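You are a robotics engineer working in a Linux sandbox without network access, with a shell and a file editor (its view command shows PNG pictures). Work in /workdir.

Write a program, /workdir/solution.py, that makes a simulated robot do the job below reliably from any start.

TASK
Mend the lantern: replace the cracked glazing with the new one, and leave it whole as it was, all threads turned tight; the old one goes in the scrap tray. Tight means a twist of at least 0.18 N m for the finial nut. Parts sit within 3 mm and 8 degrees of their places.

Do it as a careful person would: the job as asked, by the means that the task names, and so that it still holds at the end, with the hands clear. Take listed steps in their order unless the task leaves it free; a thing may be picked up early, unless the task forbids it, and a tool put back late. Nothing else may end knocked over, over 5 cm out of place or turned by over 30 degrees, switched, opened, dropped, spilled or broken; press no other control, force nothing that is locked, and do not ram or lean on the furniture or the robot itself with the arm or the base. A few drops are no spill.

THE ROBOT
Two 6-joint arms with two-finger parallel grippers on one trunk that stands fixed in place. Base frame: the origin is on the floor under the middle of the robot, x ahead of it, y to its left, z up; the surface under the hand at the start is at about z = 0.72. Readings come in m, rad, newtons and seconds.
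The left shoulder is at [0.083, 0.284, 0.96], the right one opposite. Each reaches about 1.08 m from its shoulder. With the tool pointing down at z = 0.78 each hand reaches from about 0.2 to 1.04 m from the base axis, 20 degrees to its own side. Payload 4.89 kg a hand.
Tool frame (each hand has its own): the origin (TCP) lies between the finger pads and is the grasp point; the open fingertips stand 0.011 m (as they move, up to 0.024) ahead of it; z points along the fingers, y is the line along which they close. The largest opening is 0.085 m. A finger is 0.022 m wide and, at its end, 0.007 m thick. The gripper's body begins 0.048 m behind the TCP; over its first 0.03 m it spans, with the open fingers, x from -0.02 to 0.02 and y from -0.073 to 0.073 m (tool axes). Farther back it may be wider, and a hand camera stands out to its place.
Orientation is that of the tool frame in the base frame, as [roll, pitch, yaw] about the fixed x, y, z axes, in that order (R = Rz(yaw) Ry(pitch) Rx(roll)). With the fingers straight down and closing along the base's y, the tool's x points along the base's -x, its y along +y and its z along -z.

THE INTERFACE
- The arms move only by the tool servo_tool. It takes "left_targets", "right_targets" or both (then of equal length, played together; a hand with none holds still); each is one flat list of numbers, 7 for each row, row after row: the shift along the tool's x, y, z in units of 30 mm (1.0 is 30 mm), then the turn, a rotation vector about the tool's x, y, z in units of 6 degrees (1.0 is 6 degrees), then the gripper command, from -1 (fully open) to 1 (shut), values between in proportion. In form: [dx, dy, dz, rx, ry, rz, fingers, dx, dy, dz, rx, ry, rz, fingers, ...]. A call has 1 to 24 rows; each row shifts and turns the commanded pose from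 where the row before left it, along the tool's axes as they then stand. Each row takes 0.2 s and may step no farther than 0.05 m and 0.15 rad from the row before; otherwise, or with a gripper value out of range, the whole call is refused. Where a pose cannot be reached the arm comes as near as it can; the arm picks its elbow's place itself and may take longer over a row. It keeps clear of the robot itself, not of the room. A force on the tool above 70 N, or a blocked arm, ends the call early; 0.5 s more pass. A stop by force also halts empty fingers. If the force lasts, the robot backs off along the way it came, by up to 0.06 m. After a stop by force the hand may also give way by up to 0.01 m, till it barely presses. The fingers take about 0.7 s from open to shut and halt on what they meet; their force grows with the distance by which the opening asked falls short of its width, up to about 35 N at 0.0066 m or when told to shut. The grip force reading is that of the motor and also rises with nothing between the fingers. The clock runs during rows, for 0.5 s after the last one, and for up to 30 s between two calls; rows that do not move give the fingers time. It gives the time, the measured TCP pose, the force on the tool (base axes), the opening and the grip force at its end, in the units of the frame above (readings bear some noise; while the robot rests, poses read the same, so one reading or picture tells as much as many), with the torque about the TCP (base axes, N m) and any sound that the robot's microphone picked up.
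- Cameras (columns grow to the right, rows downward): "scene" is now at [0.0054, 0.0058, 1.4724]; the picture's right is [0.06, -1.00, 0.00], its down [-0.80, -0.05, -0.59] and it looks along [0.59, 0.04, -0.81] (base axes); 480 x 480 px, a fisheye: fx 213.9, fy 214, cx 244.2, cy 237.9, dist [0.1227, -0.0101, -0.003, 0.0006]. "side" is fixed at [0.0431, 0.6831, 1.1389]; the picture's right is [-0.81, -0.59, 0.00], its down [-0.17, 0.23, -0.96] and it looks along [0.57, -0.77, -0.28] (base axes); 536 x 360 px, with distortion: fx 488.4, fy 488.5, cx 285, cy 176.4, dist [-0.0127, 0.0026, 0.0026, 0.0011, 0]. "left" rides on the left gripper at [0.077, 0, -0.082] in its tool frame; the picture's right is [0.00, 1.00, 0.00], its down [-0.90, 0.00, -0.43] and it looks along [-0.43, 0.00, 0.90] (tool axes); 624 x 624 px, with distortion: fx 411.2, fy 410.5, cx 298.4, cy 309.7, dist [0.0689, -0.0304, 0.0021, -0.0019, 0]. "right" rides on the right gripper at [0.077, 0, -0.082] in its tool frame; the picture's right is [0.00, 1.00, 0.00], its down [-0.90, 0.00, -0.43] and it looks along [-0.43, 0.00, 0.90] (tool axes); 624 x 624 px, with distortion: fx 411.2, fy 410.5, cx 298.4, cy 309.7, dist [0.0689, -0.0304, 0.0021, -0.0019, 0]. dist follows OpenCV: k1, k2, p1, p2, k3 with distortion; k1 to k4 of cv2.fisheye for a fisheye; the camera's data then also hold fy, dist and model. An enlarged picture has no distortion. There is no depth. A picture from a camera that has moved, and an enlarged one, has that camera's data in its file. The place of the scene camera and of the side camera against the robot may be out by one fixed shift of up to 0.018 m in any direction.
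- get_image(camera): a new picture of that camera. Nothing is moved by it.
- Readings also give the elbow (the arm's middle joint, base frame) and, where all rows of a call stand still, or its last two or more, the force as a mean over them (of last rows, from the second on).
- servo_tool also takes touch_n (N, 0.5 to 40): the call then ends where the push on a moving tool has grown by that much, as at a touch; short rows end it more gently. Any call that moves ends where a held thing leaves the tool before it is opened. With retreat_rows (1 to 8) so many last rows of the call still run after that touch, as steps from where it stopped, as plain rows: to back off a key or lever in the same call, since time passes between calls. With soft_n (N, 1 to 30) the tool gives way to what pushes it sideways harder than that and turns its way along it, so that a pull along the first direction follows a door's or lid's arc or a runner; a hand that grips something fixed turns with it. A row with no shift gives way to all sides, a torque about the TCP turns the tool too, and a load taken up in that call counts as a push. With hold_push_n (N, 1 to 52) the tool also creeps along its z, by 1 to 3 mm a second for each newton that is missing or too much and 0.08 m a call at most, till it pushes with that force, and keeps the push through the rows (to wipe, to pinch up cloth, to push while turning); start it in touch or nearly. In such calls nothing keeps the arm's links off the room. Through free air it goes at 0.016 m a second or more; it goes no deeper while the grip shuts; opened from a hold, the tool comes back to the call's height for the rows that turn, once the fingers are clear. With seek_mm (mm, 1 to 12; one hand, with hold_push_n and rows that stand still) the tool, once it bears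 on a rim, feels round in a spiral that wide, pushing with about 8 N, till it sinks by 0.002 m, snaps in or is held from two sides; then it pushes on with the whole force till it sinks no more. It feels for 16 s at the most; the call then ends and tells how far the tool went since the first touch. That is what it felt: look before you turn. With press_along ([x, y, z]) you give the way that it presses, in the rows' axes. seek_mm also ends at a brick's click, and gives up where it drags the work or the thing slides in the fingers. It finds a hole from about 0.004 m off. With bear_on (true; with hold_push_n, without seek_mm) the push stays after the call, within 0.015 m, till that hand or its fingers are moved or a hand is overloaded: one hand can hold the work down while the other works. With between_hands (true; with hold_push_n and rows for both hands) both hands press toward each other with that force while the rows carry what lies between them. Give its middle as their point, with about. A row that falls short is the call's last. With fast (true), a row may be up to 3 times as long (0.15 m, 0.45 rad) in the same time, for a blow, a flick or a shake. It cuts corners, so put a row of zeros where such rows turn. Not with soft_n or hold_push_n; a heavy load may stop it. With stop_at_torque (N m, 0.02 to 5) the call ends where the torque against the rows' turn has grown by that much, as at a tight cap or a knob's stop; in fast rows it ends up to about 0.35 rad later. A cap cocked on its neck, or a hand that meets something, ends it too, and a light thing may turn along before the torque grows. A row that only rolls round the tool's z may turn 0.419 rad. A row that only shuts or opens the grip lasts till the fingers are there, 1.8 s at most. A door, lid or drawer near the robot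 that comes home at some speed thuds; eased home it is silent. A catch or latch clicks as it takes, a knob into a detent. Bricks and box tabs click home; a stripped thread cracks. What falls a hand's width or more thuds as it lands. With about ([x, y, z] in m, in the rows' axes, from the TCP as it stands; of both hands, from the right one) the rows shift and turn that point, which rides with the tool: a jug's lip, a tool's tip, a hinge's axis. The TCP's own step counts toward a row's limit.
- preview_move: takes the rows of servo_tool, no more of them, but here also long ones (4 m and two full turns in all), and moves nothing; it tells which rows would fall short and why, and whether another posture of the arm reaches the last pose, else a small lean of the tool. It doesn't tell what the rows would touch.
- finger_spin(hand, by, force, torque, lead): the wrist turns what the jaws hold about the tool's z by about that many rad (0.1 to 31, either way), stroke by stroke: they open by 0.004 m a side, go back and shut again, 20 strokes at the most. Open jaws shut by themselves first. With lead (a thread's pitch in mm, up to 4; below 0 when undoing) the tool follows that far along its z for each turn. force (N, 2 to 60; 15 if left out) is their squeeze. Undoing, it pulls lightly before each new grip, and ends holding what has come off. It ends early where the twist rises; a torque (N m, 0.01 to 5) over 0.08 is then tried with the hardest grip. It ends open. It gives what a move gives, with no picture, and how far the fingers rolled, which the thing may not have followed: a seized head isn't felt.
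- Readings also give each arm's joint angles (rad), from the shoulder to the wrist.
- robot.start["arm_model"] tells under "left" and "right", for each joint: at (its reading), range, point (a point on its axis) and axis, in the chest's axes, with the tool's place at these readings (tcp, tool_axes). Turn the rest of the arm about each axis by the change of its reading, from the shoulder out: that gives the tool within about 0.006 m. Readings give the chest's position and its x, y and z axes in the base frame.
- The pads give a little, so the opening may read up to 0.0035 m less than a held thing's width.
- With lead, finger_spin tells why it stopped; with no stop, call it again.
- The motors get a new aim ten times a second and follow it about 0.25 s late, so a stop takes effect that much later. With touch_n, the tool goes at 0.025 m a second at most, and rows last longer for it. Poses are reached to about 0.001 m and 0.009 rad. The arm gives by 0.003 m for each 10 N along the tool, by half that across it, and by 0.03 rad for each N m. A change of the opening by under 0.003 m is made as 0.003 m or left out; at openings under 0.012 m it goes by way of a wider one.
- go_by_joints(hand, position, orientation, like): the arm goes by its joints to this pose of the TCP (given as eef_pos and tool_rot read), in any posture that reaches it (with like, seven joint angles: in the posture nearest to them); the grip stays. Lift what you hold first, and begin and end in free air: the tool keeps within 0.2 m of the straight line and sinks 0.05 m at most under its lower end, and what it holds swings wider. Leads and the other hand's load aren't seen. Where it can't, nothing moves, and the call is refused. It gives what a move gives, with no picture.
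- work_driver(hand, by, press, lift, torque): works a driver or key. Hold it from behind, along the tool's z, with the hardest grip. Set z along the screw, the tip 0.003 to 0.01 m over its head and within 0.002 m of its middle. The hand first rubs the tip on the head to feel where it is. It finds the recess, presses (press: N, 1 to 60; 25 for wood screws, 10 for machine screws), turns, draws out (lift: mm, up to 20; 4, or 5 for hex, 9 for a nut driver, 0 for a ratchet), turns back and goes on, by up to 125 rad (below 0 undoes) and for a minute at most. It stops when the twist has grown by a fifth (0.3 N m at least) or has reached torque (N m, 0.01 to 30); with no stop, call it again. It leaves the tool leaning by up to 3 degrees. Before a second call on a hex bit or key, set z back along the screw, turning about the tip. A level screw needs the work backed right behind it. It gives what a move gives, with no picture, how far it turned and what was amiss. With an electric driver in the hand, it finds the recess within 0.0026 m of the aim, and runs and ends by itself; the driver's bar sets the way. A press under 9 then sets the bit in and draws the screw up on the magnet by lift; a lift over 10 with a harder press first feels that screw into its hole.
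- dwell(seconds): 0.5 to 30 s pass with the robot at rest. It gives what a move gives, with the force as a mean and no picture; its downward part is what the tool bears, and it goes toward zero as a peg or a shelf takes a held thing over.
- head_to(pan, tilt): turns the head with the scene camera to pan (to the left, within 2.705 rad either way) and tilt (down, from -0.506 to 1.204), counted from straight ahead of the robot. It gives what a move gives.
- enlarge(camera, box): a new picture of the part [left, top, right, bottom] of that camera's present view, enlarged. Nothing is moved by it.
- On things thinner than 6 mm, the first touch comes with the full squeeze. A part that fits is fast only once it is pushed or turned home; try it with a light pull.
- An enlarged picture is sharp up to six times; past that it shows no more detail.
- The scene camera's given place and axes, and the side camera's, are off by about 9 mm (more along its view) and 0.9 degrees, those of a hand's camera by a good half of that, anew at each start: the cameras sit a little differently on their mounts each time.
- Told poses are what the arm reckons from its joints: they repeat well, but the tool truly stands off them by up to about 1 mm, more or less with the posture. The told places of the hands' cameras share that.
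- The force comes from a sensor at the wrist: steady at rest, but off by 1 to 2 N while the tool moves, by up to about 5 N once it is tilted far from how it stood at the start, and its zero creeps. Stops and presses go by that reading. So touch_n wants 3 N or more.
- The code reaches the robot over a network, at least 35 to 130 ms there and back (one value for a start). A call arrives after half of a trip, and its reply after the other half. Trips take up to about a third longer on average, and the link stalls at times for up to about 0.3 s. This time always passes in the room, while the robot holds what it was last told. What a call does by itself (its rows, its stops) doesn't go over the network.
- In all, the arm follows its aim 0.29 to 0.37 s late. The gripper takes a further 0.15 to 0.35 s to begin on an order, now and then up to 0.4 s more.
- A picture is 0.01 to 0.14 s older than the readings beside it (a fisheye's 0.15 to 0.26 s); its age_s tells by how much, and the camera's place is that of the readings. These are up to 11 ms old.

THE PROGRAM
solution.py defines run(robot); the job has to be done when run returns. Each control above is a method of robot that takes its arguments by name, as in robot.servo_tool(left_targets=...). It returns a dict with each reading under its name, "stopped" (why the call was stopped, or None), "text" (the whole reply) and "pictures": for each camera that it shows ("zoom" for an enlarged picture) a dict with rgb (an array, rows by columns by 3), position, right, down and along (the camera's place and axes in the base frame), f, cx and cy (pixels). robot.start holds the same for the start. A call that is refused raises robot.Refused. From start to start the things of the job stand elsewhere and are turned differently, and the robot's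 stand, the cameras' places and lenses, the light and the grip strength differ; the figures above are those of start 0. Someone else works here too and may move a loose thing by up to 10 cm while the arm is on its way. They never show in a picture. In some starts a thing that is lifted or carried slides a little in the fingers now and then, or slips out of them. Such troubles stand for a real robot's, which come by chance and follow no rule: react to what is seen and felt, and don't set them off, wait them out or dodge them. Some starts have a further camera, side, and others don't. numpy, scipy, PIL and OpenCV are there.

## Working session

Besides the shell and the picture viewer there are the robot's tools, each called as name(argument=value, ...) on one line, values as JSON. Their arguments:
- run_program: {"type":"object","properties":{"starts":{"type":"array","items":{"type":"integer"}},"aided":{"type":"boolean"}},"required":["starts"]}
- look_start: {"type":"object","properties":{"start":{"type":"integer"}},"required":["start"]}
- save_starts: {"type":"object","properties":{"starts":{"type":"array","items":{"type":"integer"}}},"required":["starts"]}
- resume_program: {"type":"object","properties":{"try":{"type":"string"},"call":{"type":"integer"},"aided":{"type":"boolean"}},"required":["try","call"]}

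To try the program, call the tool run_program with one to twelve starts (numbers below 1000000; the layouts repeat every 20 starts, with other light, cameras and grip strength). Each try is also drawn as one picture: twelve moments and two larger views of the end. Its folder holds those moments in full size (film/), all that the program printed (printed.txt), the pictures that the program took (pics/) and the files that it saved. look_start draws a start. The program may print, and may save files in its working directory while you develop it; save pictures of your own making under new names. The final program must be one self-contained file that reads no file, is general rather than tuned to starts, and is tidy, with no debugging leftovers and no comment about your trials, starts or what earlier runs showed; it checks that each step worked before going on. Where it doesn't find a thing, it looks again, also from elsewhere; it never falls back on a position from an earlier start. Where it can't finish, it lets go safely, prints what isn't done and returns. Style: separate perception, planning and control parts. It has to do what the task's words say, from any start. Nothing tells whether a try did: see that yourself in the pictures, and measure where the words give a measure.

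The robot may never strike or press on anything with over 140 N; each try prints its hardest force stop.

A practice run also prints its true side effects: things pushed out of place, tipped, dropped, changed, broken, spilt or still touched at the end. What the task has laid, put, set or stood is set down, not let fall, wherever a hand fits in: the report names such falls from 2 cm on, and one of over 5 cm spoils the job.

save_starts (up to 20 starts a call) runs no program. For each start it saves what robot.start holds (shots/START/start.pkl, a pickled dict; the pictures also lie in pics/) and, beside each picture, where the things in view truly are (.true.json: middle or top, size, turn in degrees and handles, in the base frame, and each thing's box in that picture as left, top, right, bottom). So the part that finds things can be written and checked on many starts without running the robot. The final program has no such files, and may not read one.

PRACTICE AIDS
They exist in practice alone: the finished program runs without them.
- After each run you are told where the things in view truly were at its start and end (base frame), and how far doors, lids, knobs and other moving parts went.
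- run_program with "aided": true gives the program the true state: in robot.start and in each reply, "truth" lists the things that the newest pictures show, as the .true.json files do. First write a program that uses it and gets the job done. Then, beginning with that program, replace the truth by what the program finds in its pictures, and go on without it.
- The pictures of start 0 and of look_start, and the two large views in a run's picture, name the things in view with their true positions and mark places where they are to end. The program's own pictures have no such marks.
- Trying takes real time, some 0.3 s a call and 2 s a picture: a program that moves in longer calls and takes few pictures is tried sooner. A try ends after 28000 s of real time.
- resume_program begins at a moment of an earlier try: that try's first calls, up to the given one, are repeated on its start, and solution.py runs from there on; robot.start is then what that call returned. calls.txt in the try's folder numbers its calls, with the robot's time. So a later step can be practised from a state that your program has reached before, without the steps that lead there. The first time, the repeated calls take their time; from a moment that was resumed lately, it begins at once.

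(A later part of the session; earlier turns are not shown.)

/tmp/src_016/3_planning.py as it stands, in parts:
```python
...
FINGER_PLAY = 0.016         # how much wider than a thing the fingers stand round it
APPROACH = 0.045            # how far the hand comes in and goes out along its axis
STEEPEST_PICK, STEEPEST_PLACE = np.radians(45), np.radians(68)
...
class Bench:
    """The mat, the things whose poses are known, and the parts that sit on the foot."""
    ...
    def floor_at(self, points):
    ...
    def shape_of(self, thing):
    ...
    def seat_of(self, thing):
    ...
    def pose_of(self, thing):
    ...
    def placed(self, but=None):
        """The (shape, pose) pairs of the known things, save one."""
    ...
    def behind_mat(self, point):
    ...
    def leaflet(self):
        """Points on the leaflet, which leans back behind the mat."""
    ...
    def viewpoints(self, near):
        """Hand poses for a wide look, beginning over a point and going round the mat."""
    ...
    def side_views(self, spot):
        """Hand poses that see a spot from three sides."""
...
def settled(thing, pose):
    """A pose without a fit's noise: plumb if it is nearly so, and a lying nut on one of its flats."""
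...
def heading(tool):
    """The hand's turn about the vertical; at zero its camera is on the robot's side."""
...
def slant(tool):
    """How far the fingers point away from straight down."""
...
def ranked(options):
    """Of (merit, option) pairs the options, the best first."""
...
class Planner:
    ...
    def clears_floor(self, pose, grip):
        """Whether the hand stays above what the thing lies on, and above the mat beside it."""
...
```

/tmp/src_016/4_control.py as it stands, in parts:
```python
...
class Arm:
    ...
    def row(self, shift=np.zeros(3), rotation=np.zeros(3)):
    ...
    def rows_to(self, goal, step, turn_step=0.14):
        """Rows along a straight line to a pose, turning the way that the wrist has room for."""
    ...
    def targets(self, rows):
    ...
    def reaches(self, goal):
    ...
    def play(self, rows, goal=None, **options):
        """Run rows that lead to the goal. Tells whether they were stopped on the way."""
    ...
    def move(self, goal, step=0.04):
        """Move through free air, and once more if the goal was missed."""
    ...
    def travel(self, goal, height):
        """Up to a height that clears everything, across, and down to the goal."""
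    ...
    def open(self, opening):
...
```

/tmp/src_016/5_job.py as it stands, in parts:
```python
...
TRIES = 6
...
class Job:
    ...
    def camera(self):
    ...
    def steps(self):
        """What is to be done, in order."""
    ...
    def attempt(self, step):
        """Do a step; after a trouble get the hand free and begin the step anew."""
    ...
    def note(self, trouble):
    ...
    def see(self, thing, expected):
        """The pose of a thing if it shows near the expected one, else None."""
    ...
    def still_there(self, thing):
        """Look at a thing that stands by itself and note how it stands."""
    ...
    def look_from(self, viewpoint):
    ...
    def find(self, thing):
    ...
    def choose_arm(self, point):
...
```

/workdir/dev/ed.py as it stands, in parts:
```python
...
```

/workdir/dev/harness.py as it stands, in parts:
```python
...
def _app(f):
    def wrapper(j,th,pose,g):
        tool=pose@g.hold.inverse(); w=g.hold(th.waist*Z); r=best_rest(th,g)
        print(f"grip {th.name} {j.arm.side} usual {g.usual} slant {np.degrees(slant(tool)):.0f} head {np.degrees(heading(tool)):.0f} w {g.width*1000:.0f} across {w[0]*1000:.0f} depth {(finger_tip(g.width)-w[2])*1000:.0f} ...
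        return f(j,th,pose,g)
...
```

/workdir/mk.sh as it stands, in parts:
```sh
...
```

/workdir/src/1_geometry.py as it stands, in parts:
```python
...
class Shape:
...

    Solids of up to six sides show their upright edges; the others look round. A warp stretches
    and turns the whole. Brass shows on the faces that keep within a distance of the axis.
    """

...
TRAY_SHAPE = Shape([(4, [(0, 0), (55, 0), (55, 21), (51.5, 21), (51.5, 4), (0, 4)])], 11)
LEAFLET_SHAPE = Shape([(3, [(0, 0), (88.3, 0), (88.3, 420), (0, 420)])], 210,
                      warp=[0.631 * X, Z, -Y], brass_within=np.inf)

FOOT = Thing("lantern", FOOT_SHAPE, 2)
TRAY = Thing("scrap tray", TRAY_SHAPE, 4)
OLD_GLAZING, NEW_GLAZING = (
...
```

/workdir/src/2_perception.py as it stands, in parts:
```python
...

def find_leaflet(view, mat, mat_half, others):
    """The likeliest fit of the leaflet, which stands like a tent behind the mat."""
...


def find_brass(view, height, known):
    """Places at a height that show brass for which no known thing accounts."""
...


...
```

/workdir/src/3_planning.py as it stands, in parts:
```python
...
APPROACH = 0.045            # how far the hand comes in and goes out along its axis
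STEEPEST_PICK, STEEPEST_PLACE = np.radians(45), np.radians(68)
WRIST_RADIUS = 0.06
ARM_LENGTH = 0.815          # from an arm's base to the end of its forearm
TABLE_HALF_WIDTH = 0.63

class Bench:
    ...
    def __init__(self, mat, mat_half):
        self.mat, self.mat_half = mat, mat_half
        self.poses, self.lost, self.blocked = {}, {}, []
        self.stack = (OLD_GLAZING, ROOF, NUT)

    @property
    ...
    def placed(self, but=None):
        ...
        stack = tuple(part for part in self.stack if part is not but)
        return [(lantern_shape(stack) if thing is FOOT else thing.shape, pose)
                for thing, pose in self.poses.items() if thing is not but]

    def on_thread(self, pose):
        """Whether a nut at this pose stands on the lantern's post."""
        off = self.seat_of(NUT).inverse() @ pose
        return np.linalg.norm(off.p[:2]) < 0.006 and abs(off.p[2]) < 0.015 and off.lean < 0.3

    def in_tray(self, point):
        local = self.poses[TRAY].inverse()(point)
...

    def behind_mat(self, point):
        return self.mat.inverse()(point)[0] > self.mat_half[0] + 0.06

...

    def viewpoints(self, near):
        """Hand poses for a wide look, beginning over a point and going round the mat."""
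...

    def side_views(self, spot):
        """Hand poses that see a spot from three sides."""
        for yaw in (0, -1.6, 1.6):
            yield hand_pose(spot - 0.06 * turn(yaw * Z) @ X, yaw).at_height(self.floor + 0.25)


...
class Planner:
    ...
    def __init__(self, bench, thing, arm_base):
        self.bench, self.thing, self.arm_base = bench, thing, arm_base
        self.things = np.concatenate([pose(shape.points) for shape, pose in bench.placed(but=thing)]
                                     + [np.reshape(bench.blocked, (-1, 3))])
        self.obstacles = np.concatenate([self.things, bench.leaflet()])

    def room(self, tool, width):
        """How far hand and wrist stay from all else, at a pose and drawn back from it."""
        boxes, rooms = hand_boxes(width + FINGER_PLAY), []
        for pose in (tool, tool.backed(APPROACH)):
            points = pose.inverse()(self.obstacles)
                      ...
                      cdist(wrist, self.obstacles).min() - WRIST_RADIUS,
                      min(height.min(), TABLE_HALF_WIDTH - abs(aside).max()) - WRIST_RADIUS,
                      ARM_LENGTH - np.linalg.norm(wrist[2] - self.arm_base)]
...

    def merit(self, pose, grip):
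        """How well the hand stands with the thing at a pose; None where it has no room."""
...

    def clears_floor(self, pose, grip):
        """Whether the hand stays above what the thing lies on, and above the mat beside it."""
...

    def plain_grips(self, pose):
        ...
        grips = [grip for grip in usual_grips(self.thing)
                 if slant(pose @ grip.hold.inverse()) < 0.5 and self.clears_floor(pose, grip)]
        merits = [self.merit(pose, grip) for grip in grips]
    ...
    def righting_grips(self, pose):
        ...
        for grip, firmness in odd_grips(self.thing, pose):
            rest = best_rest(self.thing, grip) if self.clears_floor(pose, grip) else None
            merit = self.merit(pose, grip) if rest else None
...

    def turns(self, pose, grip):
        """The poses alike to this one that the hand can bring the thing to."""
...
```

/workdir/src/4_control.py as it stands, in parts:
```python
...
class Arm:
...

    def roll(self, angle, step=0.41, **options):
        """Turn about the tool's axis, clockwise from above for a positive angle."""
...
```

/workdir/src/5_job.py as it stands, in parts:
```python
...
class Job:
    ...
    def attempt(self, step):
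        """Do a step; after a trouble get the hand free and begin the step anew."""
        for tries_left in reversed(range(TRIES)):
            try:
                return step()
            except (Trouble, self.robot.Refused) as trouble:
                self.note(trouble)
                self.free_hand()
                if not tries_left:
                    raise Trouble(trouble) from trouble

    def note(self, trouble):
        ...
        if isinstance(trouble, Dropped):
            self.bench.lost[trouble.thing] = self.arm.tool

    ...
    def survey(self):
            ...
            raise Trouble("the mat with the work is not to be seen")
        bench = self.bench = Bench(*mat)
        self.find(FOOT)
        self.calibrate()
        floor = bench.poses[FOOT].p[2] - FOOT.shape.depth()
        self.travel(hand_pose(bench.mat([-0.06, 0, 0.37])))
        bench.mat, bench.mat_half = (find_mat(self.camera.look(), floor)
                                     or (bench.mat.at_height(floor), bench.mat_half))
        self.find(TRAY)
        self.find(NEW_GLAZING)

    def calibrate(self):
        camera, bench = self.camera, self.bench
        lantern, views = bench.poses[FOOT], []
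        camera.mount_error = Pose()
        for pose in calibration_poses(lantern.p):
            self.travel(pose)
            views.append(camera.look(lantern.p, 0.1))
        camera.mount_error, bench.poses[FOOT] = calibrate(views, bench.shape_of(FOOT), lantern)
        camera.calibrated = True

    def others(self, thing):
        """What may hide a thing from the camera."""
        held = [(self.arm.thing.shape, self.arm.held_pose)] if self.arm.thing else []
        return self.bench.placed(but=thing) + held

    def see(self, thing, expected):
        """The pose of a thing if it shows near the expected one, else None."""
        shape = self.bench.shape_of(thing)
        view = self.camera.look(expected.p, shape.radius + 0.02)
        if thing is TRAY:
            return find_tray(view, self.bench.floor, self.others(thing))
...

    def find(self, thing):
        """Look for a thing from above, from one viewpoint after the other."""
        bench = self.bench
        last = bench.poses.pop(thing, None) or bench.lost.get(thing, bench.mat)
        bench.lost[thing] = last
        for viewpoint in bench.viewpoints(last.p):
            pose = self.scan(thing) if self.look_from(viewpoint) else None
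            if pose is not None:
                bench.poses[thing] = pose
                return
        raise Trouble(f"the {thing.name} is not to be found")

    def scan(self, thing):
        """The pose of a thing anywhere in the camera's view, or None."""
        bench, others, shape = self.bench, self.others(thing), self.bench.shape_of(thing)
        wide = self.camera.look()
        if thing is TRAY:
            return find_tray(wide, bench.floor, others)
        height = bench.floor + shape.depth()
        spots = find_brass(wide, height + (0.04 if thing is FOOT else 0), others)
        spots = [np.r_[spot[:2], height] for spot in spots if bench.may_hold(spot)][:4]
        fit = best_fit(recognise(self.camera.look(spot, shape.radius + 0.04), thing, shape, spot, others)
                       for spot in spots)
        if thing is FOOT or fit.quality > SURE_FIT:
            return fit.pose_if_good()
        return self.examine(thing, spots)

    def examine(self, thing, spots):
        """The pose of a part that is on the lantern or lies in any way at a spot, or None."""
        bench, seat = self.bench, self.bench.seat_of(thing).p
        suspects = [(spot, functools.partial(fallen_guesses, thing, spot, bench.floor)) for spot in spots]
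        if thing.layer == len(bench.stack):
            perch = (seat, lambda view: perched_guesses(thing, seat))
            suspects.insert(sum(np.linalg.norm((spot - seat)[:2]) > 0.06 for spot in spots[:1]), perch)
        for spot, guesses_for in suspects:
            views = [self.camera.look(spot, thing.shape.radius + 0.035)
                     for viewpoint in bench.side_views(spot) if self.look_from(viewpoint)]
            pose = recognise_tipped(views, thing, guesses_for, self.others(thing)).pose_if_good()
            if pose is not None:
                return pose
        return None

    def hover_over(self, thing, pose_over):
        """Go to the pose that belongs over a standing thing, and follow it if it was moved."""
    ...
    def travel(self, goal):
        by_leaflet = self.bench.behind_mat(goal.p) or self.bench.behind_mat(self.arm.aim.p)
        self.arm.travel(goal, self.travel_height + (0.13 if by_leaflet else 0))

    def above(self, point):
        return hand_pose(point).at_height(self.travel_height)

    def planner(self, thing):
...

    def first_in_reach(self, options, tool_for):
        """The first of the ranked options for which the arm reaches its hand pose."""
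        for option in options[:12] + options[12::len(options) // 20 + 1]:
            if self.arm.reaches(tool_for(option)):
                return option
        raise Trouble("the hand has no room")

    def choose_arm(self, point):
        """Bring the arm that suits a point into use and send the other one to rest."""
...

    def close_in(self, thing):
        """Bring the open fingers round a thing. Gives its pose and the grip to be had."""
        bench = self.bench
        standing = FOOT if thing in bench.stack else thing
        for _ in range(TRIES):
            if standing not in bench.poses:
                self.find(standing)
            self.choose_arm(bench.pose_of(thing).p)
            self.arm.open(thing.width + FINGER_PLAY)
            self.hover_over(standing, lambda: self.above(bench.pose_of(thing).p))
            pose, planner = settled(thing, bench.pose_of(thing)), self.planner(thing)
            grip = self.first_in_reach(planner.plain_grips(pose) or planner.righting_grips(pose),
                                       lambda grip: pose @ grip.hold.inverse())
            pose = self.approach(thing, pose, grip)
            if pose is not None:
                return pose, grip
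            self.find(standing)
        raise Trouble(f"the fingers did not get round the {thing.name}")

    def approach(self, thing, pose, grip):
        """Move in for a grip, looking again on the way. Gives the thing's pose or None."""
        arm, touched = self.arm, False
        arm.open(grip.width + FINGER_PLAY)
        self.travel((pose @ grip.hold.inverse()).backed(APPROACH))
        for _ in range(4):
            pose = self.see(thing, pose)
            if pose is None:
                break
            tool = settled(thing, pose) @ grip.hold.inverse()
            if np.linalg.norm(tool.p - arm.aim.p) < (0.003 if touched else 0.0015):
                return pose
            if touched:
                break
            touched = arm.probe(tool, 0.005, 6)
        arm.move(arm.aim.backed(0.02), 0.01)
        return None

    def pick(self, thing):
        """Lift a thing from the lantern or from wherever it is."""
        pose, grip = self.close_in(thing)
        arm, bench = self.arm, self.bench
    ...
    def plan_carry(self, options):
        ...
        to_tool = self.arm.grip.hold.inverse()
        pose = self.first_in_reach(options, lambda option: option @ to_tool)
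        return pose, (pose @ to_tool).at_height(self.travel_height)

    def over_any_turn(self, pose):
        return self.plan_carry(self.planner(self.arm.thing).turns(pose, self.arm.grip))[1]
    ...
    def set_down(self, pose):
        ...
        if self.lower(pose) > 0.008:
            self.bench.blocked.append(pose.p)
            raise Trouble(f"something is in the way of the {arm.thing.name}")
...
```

View /workdir/v/m.png

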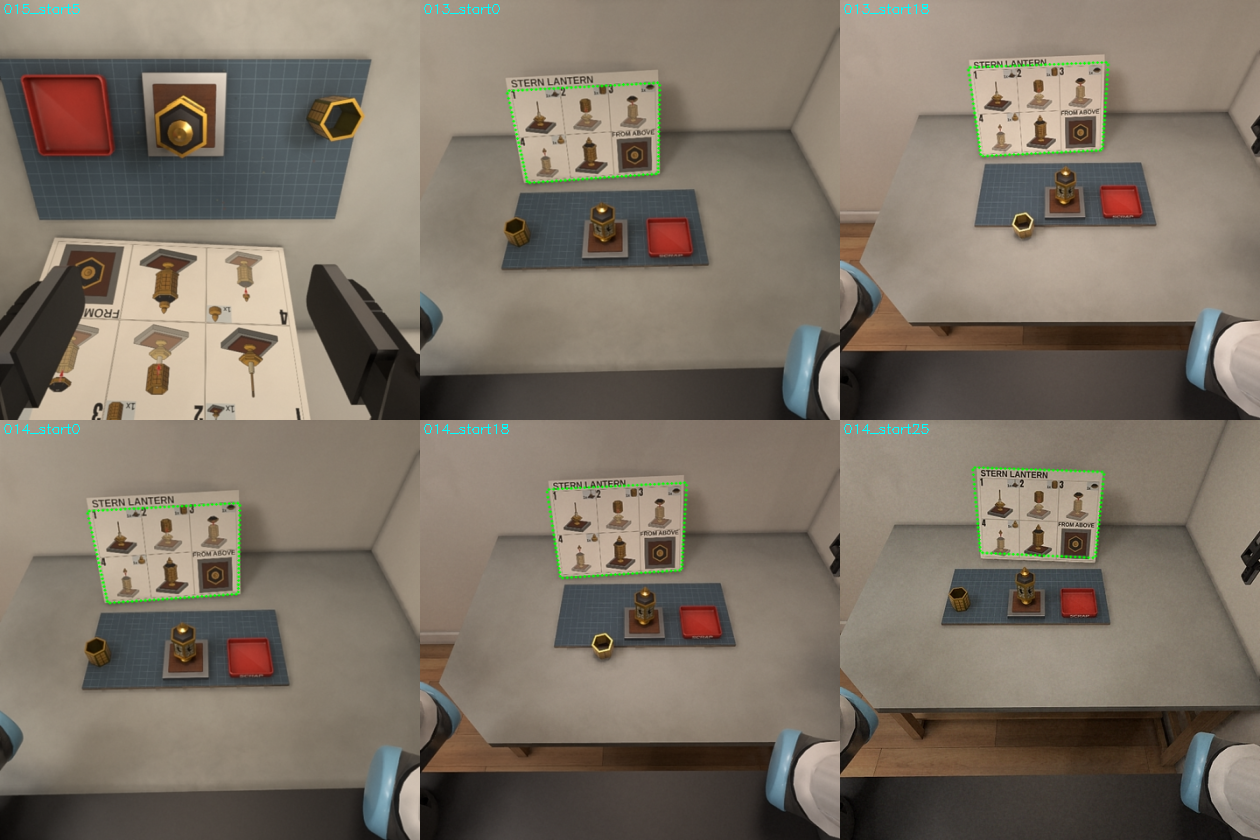

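```bash
cd /workdir; cat > dev/t9.py <<'EOF'
exec(open('dev/t1.py').read().split("if __name__")[0])
import pickle
S=[]
for d in sorted(glob.glob('runs/01[45]_start*')):
    try: L=pickle.load(open(d+'/log.pkl','rb'))
    except Exception: continue
    e=[e for e in L if e['side']=='scene'][-1]; e['pic']['rgb']=cv2.imdecode(e['pic']['rgb'],1)
    v=V(e); m=find_mat(v,0.729); T={}
    for x in L[::-1]: T.update(x['truth'])
    S.append((d,v,m,T['stern lantern leaflet'],T['stern lantern board']))
for top in (0.1,0.12,0.14,0.16,0.18,0.193):
    sh=Shape([(4,[(0,0),(1,0),(1,265),(0,265)])],0,warp=[[0.5,0,top/0.265],[0,210,0],[0,0,1]])
    out=[]
    for d,v,m,l,b in S:
        mid=Pose([m[1][0]+0.05,0,-0.009])
        f=fit_shape(v,sh,[m[0]@mid.spun(a) for a in np.arange(-.12,.13,.02)],(0.04,0.14,0),0.004,STANDING,(),keep=5)
        rel=m[0].inverse()@f.pose
        out.append([f.quality*100,*((rel([0.0965,0,0])+b['centre']-l['centre'])[:2]*1000),np.degrees(rel.yaw)-90-l['yaw']])
    out=np.array(out); print(top,out.mean(0),out.std(0),abs(out).max(0),out[:,0].min())
EOF
python3 dev/t9.py
```

```text
0.1 [70.5 23.  -1.3  0. ] [ 4.5 15.2  4.2  1.4] [76.5 54.6  9.5  3. ] 59.748165130615234
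0.12 [74.4 13.3  0.1  0.4] [ 8.  17.1  4.4  1.5] [89.3 42.4 10.5  4. ] 58.20378494262695
0.14 [83.8 13.5 -2.8  0.3] [10.6 13.7  6.5  1.2] [100.   40.1  16.4   3.2] 70.41336822509766
0.16 [84.8 -4.5 -1.5 -0.1] [12.7 15.6  5.9  1. ] [98.7 39.1 12.5  2.4] 62.466514587402344
0.18 [ 76.1 -23.3  -0.5  -0.1] [ 7.4 15.3  5.8  0.9] [87.1 50.3 12.7  2.3] 62.7882080078125
0.193 [ 65.9 -26.3  -1.3   0.5] [12.9 16.3  4.2  1.4] [82.9 57.6 10.1  4.8] 44.54524612426758
```

```bash
cd /workdir; cat > dev/t9.py <<'EOF'
exec(open('dev/t1.py').read().split("if __name__")[0])
import pickle
S=[]
for d in sorted(glob.glob('runs/01[3456]_start*')):
    try: L=pickle.load(open(d+'/log.pkl','rb'))
    except Exception: continue
    e=[e for e in L if e['tag'].startswith('survey') and e['side']!='scene'][0]; e['pic']['rgb']=cv2.imdecode(e['pic']['rgb'],1)
    v=V(e,Pose(*e['me'])); m=find_mat(v,0.729); T={}
    for x in L[::-1]: T.update(x['truth'])
    if m: S.append((d,v,m,T['stern lantern leaflet'],T['stern lantern board']))
for top in (0.14,0.153,0.165):
    sh=Shape([(4,[(0,0),(1,0),(1,265),(0,265)])],0,warp=[[0.5,0,top/0.265],[0,210,0],[0,0,1]])
    out=[]; ims=[]
    for d,v,m,l,b in S:
        mid=Pose([m[1][0]+0.05,0,-0.009])
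        f=fit_shape(v,sh,[m[0]@mid.spun(a) for a in np.arange(-.1,.11,.02)],(0.024,0.13,0),0.003,STANDING,(),keep=5)
        out.append([f.quality*100,*((f.pose([0.0965,0,0])-l['centre'])[:2]*1000),np.degrees(f.pose.yaw)-90-l['yaw']])
        ims.append((abs(out[-1][2]),(d[5:],draw(v,[(sh,f.pose)]))))
    out=np.array(out); print(top,out.mean(0),out.std(0),abs(out).max(0),out[:,0].min())
    if top==0.153: print(out.T); grid([x[1] for x in sorted(ims,key=lambda x:-x[0])[:3]],3,420)
EOF
python3 dev/t9.py
```

```text
0.14 [93.1  2.4  1.   0. ] [6.3 1.2 6.5 0.4] [100.    4.4  30.7   0.8] 69.3231201171875
0.153 [96.7  2.2 -0.6  0. ] [5.1 2.  1.6 0.4] [100.    4.9   3.8   0.8] 85.14851379394531
[[100.  100.  100.   88.7  97.7 100.   95.1 100.  100.  100.   86.   95.4 100.  100.   94.5  85.1 100.  100.   96.3 100.  100.  100.   85.1]
 [  4.8  -0.1   4.5   3.3   4.9   4.    0.7  -1.3   2.1   2.3   1.    4.6  -1.    0.3   2.5   3.2   4.1   4.6   0.7  -1.4   2.7   1.8   2.7]
 [ -3.   -0.8  -3.8  -1.9   1.9   1.3  -1.1   1.   -1.1   0.8   0.5  -1.9  -0.2  -0.1  -0.3   1.3  -2.   -3.3  -1.5   1.4  -1.1  -0.2   1.3]
 [  0.    0.3  -0.    0.4  -0.2  -0.4   0.3   0.5  -0.4  -0.3   0.6  -0.4   0.5  -0.3  -0.1   0.1  -0.8   0.    0.2   0.6  -0.5  -0.2   0.2]]
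0.165 [96.4  3.3 -2.1 -0. ] [3.6 0.9 2.5 0.4] [100.    5.2   5.4   0.8] 86.95047760009766
```

View /workdir/v/m.png

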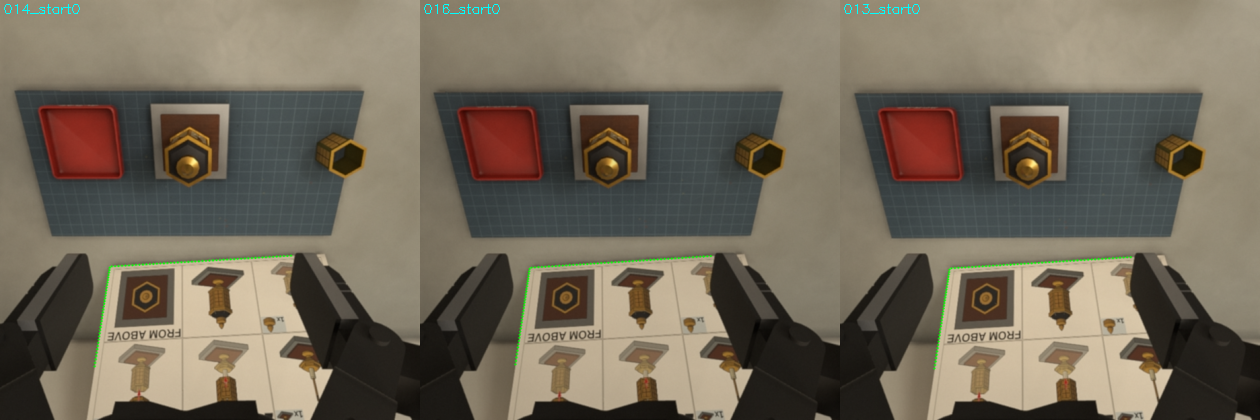

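```bash
cd /workdir; python3 - <<'EOF'
import sys; sys.path.insert(0,'/workdir/dev')
from ed import *
between('LEAFLET_SHAPE = ','\nFOOT = Thing','''LEAFLET_SHAPE = Shape([(4, [(0, 0), (1, 0), (1, 265), (0, 265)])],
                      warp=[(1, 0, 0.58), (0, 210, 0), (0, 0, 1)], brass_within=np.inf)
''')
sub('''A warp stretches
    and turns the whole.''','''A warp stretches
    and shears the whole.''')
between('def find_leaflet(','def find_brass(','''def find_leaflet(view, mat, mat_half):
    """The likeliest pose of the foot of the leaflet, which leans back behind the mat."""
    foot = mat @ Pose([mat_half[0] + 0.05, 0, -MAT_THICKNESS])
    guesses = [foot.spun(angle) for angle in np.arange(-0.1, 0.11, 0.02)]
    return fit_shape(view, LEAFLET_SHAPE, guesses, (0.024, 0.13, 0), 0.003, STANDING, keep=5).pose


''')
# ---- planning
sub('''        self.mat, self.mat_half = mat, mat_half
        self.poses, self.lost, self.blocked = {}, {}, []
        self.stack = (OLD_GLAZING, ROOF, NUT)
''','''        self.mat, self.mat_half, self.leaflet = mat, mat_half, None
        self.poses, self.last_seen = {}, {}
        self.stack = (OLD_GLAZING, ROOF, NUT)
        self.blocked_places, self.blocked_grips = [], []
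''')
sub('''        return [(lantern_shape(stack) if thing is FOOT else thing.shape, pose)
                for thing, pose in self.poses.items() if thing is not but]
''','''        return [(lantern_shape(stack) if thing is FOOT else thing.shape, pose)
                for thing, pose in self.poses.items() if thing is not but]

    def leaflet_points(self):
        corners = LEAFLET_SHAPE.vertices
        lower, upper = (np.linspace(corners[:, 1].min(), corners[:, 1].max(), 43)[:, None] * Y + end
                        for end in (corners[0], corners[-1]))
        return self.leaflet(np.linspace(lower, upper, 31).reshape(-1, 3))
''')
between('    def behind_mat(self, point):','    def viewpoints(','''    def on_table(self, point):
        return (abs(self.mat.inverse()(point)[:2]) < TABLE_HALF).all()

    def headroom(self, point):
        """How much higher the hand has to keep over a point for the leaflet's sake."""
        return 0.13 if self.leaflet and self.leaflet.inverse()(point)[0] > 0.02 else 0.0

''')
sub('TABLE_HALF_WIDTH = 0.63','TABLE_HALF = (0.42, 0.63)   # about the middle of the mat')
sub('TABLE_HALF_WIDTH - abs(aside).max()','TABLE_HALF[1] - abs(aside).max()')
sub('''        for yaw in (0, -1.6, 1.6):
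            yield hand_pose(spot - 0.06 * turn(yaw * Z) @ X, yaw).at_height(self.floor + 0.25)
''','''        height = self.floor + 0.25 + self.headroom(spot)
        for yaw in (0, -1.6, 1.6):
            yield hand_pose(spot - 0.06 * turn(yaw * Z) @ X, yaw).at_height(height)
''')
between('''        self.things = np.concatenate(''','''        for pose in (tool, tool.backed(APPROACH)):''','''        self.things = np.concatenate([pose(shape.points) for shape, pose in bench.placed(but=thing)]
                                     + [np.reshape(bench.blocked_places, (-1, 3))])
        self.obstacles = np.concatenate([self.things, bench.leaflet_points()])

    def room(self, tool, opening):
        """How far hand and wrist stay from all else, at a pose and drawn back from it."""
        boxes, rooms = hand_boxes(opening), []
''')
between('''    def merit(self, pose, grip):''','''    def clears_floor(''','''    def hand_merit(self, tool, opening):
        """How well the hand stands at a pose; None where it has no room."""
        if slant(tool) > STEEPEST_PLACE + 0.1:
            return None
        room = self.room(tool, opening)
        if room < -0.001:
            return None
        return min(room, 0.012) + 0.1 * min(room, 0.04) - 0.003 * (abs(heading(tool)) + slant(tool))

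    def merit(self, pose, grip):
        return self.hand_merit(pose @ grip.hold.inverse(), grip.width + FINGER_PLAY)

    def is_blocked(self, pose, grip):
        """Whether the hand met something on its way to a grip much like this one."""
        offs = [tool.inverse() @ pose @ grip.hold.inverse() for tool in self.bench.blocked_grips]
        return any(np.linalg.norm(off.p) < 0.01 and np.trace(off.R) > 2.8 for off in offs)

    def can_take(self, pose, grip):
        return self.clears_floor(pose, grip) and not self.is_blocked(pose, grip)

''')
sub('''< 0.5 and self.clears_floor(pose, grip)]''','''< 0.5 and self.can_take(pose, grip)]''')
sub('''if self.clears_floor(pose, grip) else None''','''if self.can_take(pose, grip) else None''')
sub('''    def turns(self, pose, grip):''','''    def drags(self, pose):
        """(hand pose, shift) pairs that draw the thing into the open with a fingertip on its top."""
        bench, options = self.bench, []
        points, vertices = pose(self.thing.shape.points), pose(self.thing.shape.vertices)
        top = vertices[vertices[:, 2] > vertices[:, 2].max() - 0.002].mean(0)
        for yaw in np.radians(np.arange(0, 360, 30)):
            way = turn(yaw * Z) @ X
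            gap = cdist(points + DRAG * way, self.obstacles).min()
            if (bench.floor_at(points + 1.5 * DRAG * way) > bench.floor_at(pose.p)).any():
                gap -= DRAG
            for lean, twist in itertools.product((0, 0.35), np.radians(np.arange(0, 360, 45))):
                tool = hand_pose(top - 0.004 * way, yaw + twist, lean * np.cross(Z, way))
                tool = tool.backed(finger_tip(0))
                merits = [self.hand_merit(tool.shifted(shift * way), 0) for shift in (0, DRAG)]
                if None not in merits:
                    awkward = 0.004 * abs(np.sin(twist)) + 0.01 * lean
                    options.append((gap + 0.5 * min(merits) - awkward, (tool, DRAG * way)))
        return ranked(options)

    def turns(self, pose, grip):''')
sub('''STEEPEST_PICK, STEEPEST''','''DRAG = 0.025                # how far a fingertip draws a cramped part at a time
STEEPEST_PICK, STEEPEST''')
# ---- job
sub('''        """Do a step; after a trouble get the hand free and begin the step anew."""
        for tries_left in reversed(range(TRIES)):
            try:
                return step()
            except (Trouble, self.robot.Refused) as trouble:
                self.note(trouble)
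                self.free_hand()
                if not tries_left:
                    raise Trouble(trouble) from trouble
''','''        """Do a step; after a trouble get the hand free, look round and begin the step anew."""
        for tries in range(1, TRIES + 1):
            try:
                if tries > 1 and step != self.survey:
                    self.take_stock()
                return step()
            except (Trouble, self.robot.Refused) as trouble:
                self.note(trouble)
                self.free_hand()
                if tries == TRIES:
                    raise Trouble(trouble) from trouble
''')
sub('self.bench.lost[trouble.thing] = self.arm.tool','self.bench.last_seen[trouble.thing] = self.arm.tool')
between('''        bench = self.bench = Bench(*mat)''','''    def calibrate(self):''','''        self.bench = Bench(*mat)
        self.measure_bench(self.bench.floor)
        self.find(FOOT)
        self.calibrate()
        self.measure_bench(self.bench.poses[FOOT].p[2] - FOOT.shape.depth())
        self.find(TRAY)
        self.find(NEW_GLAZING)

    def measure_bench(self, floor):
        """See the mat, whose top is at this height, and the leaflet with the hand's camera."""
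        bench = self.bench
        self.travel(hand_pose(bench.mat([-0.06, 0, 0.4])))
        view = self.camera.look()
        bench.mat = bench.mat.at_height(floor)
        bench.mat, bench.mat_half = find_mat(view, floor) or (bench.mat, bench.mat_half)
        bench.leaflet = find_leaflet(view, bench.mat, bench.mat_half)
        if bench.leaflet is None:
            raise Trouble("the camera does not look at the bench")

    def take_stock(self):
        """Look at all known things again, for a fall or someone else may have moved them."""
        bench = self.bench
        moved = [thing for thing in (FOOT, TRAY) if thing not in bench.poses]
        for thing, pose in list(bench.poses.items()):
            if self.look_from(self.above(pose.p)) and not self.still_there(thing):
                moved.append(thing)
        for thing in moved:
            self.find(thing)

''')
sub('''        return self.bench.placed(but=thing) + held
''','''        return self.bench.placed(but=thing) + held + [(LEAFLET_SHAPE, self.bench.leaflet)]
''')
between('''    def find(self, thing):''','''    def hover_over(''','''    def find(self, thing):
        """Look for a thing from above, from one viewpoint after the other."""
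        bench, examined = self.bench, []
        last = bench.poses.pop(thing, None) or bench.last_seen.get(thing, bench.mat)
        bench.last_seen[thing] = last
        for viewpoint in bench.viewpoints(last.p):
            pose = self.scan(thing, examined) if self.look_from(viewpoint) else None
            if pose is not None:
                bench.poses[thing] = pose
                return
        raise Trouble(f"the {thing.name} is not to be found")

    def scan(self, thing, examined):
        """The pose of a thing anywhere in the camera's view, or None."""
        bench, others, shape = self.bench, self.others(thing), self.bench.shape_of(thing)
        wide = self.camera.look()
        if thing is TRAY:
            return find_tray(wide, bench.floor, others)
        height = bench.floor + shape.depth()
        spots = find_brass(wide, height + (0.04 if thing is FOOT else 0), others)
        spots = [np.r_[spot[:2], height] for spot in spots if bench.on_table(spot)][:4]
        views = [self.camera.look(spot, shape.radius + 0.04) for spot in spots]
        fit = best_fit(recognise(view, thing, shape, spot, others)
                       for view, spot in zip(views, spots))
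        if thing is FOOT or fit.quality > SURE_FIT:
            return fit.pose_if_good()
        return self.examine(thing, spots, examined)

    def examine(self, thing, spots, examined):
        """The pose of a part that lies in any way at a spot or on the lantern, or None.

        Spots that were examined before are left out, and the new ones are added to them.
        """
        bench, seat = self.bench, self.bench.seat_of(thing).p
        suspects = [(spot, functools.partial(fallen_guesses, thing, spot, bench.floor))
                    for spot in spots]
        if thing.layer == len(bench.stack):
            first_is_away = len(spots) > 0 and np.linalg.norm((spots[0] - seat)[:2]) > 0.06
            suspects.insert(int(first_is_away), (seat, lambda view: perched_guesses(thing, seat)))
        for spot, guesses_for in suspects:
            if any(np.linalg.norm(spot - other) < 0.012 for other in examined):
                continue
            examined.append(spot)
            views = [self.camera.look(spot, thing.shape.radius + 0.035)
                     for viewpoint in bench.side_views(spot) if self.look_from(viewpoint)]
            pose = recognise_tipped(views, thing, guesses_for, self.others(thing)).pose_if_good()
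            if pose is not None:
                return pose
        return None

''')
sub('''        by_leaflet = self.bench.behind_mat(goal.p) or self.bench.behind_mat(self.arm.aim.p)
        self.arm.travel(goal, self.travel_height + (0.13 if by_leaflet else 0))

    def above(self, point):
        return hand_pose(point).at_height(self.travel_height)
''','''        headroom = max(self.bench.headroom(pose.p) for pose in (self.arm.aim, goal))
        self.arm.travel(goal, self.travel_height + headroom)

    def above(self, point):
        return hand_pose(point).at_height(self.travel_height + self.bench.headroom(point))
''')
between('''    def first_in_reach(''','''    def choose_arm(''','''    def first_in_reach(self, options, tool_for):
        """The first of the ranked options for which the arm reaches its hand pose, or None."""
        for option in options[:12] + options[12::len(options) // 20 + 1]:
            if self.arm.reaches(tool_for(option)):
                return option
        return None

''')
between('''    def close_in(self, thing):''','''    def pick(self, thing):''','''    def close_in(self, thing):
        """Bring the open fingers round a thing. Gives its pose and the grip to be had."""
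        bench = self.bench
        standing = FOOT if thing in bench.stack else thing
        for _ in range(TRIES):
            if standing not in bench.poses:
                self.find(standing)
            self.choose_arm(bench.pose_of(thing).p)
            self.arm.open(thing.width + FINGER_PLAY)
            self.hover_over(standing, lambda: self.above(bench.pose_of(thing).p))
            pose = settled(thing, bench.pose_of(thing))
            grip = self.choose_grip(thing, pose)
            if grip is not None:
                pose = self.approach(thing, pose, grip)
                if pose is not None:
                    return pose, grip
            elif thing is standing:
                self.drag(thing, pose)
            self.take_stock()
        bench.blocked_grips.clear()
        raise Trouble(f"the fingers did not get round the {thing.name}")

    def choose_grip(self, thing, pose):
        planner = self.planner(thing)
        for grips in (planner.plain_grips, planner.righting_grips):
            grip = self.first_in_reach(grips(pose), lambda grip: pose @ grip.hold.inverse())
            if grip is not None:
                return grip
        return None

    def approach(self, thing, pose, grip):
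        """Move in for a grip, looking again on the way. Gives the thing's pose or None."""
        arm, to_tool = self.arm, grip.hold.inverse()
        arm.open(grip.width + FINGER_PLAY)
        self.travel((pose @ to_tool).backed(APPROACH))
        pose = self.see(thing, pose)
        if pose is None:
            return None
        tool = settled(thing, pose) @ to_tool
        for _ in range(3):
            touched = arm.probe(tool, 0.005, 6)
            pose = self.see(thing, pose) or pose
            tool = settled(thing, pose) @ to_tool
            if np.linalg.norm(tool.p - arm.aim.p) < (0.003 if touched else 0.0015):
                return pose
            if touched:
                break
        self.bench.blocked_grips.append(tool)
        arm.move(arm.aim.backed(APPROACH), 0.01)
        return None

    def drag(self, thing, pose):
        """Draw a part that leaves the fingers no room a little way into the open."""
        arm = self.arm
        plan = self.first_in_reach(self.planner(thing).drags(pose), lambda drag: drag[0])
        if plan is None:
            raise Trouble(f"the hand has no room at the {thing.name}")
        tool, shift = plan
        arm.open(0.0)
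        self.travel(tool.backed(APPROACH))
        if arm.probe(tool.backed(-0.005), 0.003, 3) and np.linalg.norm(arm.aim.p - tool.p) < 0.008:
            arm.wipe(shift)
        arm.move(arm.aim.backed(APPROACH), 0.01)
        arm.open(thing.width + FINGER_PLAY)

''')
sub('''        pose = self.first_in_reach(options, lambda option: option @ to_tool)
''','''        pose = self.first_in_reach(options, lambda option: option @ to_tool)
        if pose is None:
            raise Trouble(f"the hand has no room to put down the {self.arm.thing.name}")
''')
sub('self.bench.blocked.append(pose.p)','self.bench.blocked_places.append(pose.p)')
sub('''    def roll(self, angle, step=0.41''','''    def wipe(self, shift):
        """Shift the hand while it bears lightly on what is under the fingertips."""
        self.play(self.rows_to(self.aim.shifted(shift), 0.002), hold_push_n=4)

    def roll(self, angle, step=0.41''')
EOF
sed -i 's/room(tool,g.width)/room(tool,g.width+FINGER_PLAY)/' dev/harness.py
cat >> dev/harness.py <<'EOF'
def _drag(f):
    def wrapper(j,th,pose):
        print(f"EXP  drag {th.name} {_fmt(pose)}"); return f(j,th,pose)
    return wrapper
Job.drag=_drag(Job.drag)
_wrap(Arm,'wipe',lambda a,r,t:print('wipe',a[1]*1000,'slant',np.degrees(slant(a[0].tool)),'end',a[0].tool.p*1000))
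_wrap(Job,'measure_bench',lambda a,r,t:print(f"leaflet q{_S['q']:.2f}",_fmt(a[0].bench.leaflet),'mat',_fmt(a[0].bench.mat)))
EOF
./mk.sh dev
```

```text
1723 solution.py
```

```bash
cd /workdir; python3 - <<'EOF'
import sys; sys.path.insert(0,'/workdir/dev')
from ed import *
sub('''                moved.append(thing)
        for thing in moved:
''','''                bench.last_seen[thing] = bench.poses.pop(thing)
                moved.append(thing)
        for thing in sorted(moved, key=lambda thing: thing is not FOOT):
''')
EOF
cat > dev/drop.py <<'EOF'


# ---- drop experiment: one part is let fall several times to practise the recovery ----
PARTS=(NUT,NUT,ROOF,OLD_GLAZING); ROUNDS=4; TILT=(0.2,0.9); BUDGET=700
class _Over(BaseException): pass
def _budget(a,r,t):
    if a[0].reply['t']>_S.get('until',1e9): raise _Over
_wrap(Arm,'travel',_budget)
def _experiment(robot):
    j=Job(robot); rng=np.random.default_rng(int(robot.start['pictures']['scene']['rgb'].sum())%100000)
    th=PARTS[rng.integers(len(PARTS))]
    for _,step in j.steps()[:{NUT:1,ROOF:2,OLD_GLAZING:3}[th]]: j.attempt(step)
    j.attempt(lambda: j.take(th))
    for k in range(ROUNDS):
        a=j.arm; L=j.bench.poses[FOOT].p
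        goal={NUT:(.115,-.2),ROOF:(.115,-.12),OLD_GLAZING:((0,-.165),(0,.17))[k%2]}[th]
        p=L+np.r_[goal,0]*rng.uniform(0,1); p[2]=a.aim.p[2]
        ang=rng.uniform(*TILT)
        j.travel(hand_pose(p,rng.uniform(-1,1),rng.choice([-1,1])*ang*X))
        a.fingers=-1.0; a.reply=j.robot.servo_tool(**a.targets([a.row()]*5)); a.thing=None; a.aim=a.tool
        print(f"EXP drop {th.name} at {(p-L)*1000} tilt {np.degrees(ang):.0f}")
        j.bench.last_seen[th]=a.tool; t0=a.reply['t']; _S['until']=t0+BUDGET; _S['first']=th
        try:
            j.attempt(lambda: (j.take_stock(), j.take(th)))
        except (Trouble,_Over) as e:
            print("EXP  FAILED",repr(e)); return
        print(f"EXP  recovered in {j.arm.reply['t']-t0:.0f} s"); _S['until']=1e9
    j.attempt(j.park)
def _rep(a,r,t):
    th=a[1]
    if _S.get('first') is th:
        _S['first']=None; p=a[0].bench.poses[th]; print(f"EXP  {th.name} at {(p.p-a[0].bench.poses[FOOT].at_height(.729).p)*1000} lean {np.degrees(p.lean):.0f} {_err(th,p)}")
_wrap(Job,'find',_rep)
EOF
sed -i "s/print('\\\\n'.join(l\[:150\] for l in lines\[:-3\] if l.startswith((.*$/print('\\\\n'.join(l[:130] for l in lines if l.startswith(('Trouble','Giving','Trace','EXP  ','The lantern','Not done')))[-1500:])/" dev/harness.py; grep -n "startswith" dev/harness.py; ./mk.sh dev dev/drop.py
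```

```text
69:    print('\n'.join(l[:130] for l in lines if l.startswith(('Trouble','Giving','Trace','EXP  ','The lantern','Not done')))[-1500:])
1757 solution.py
```

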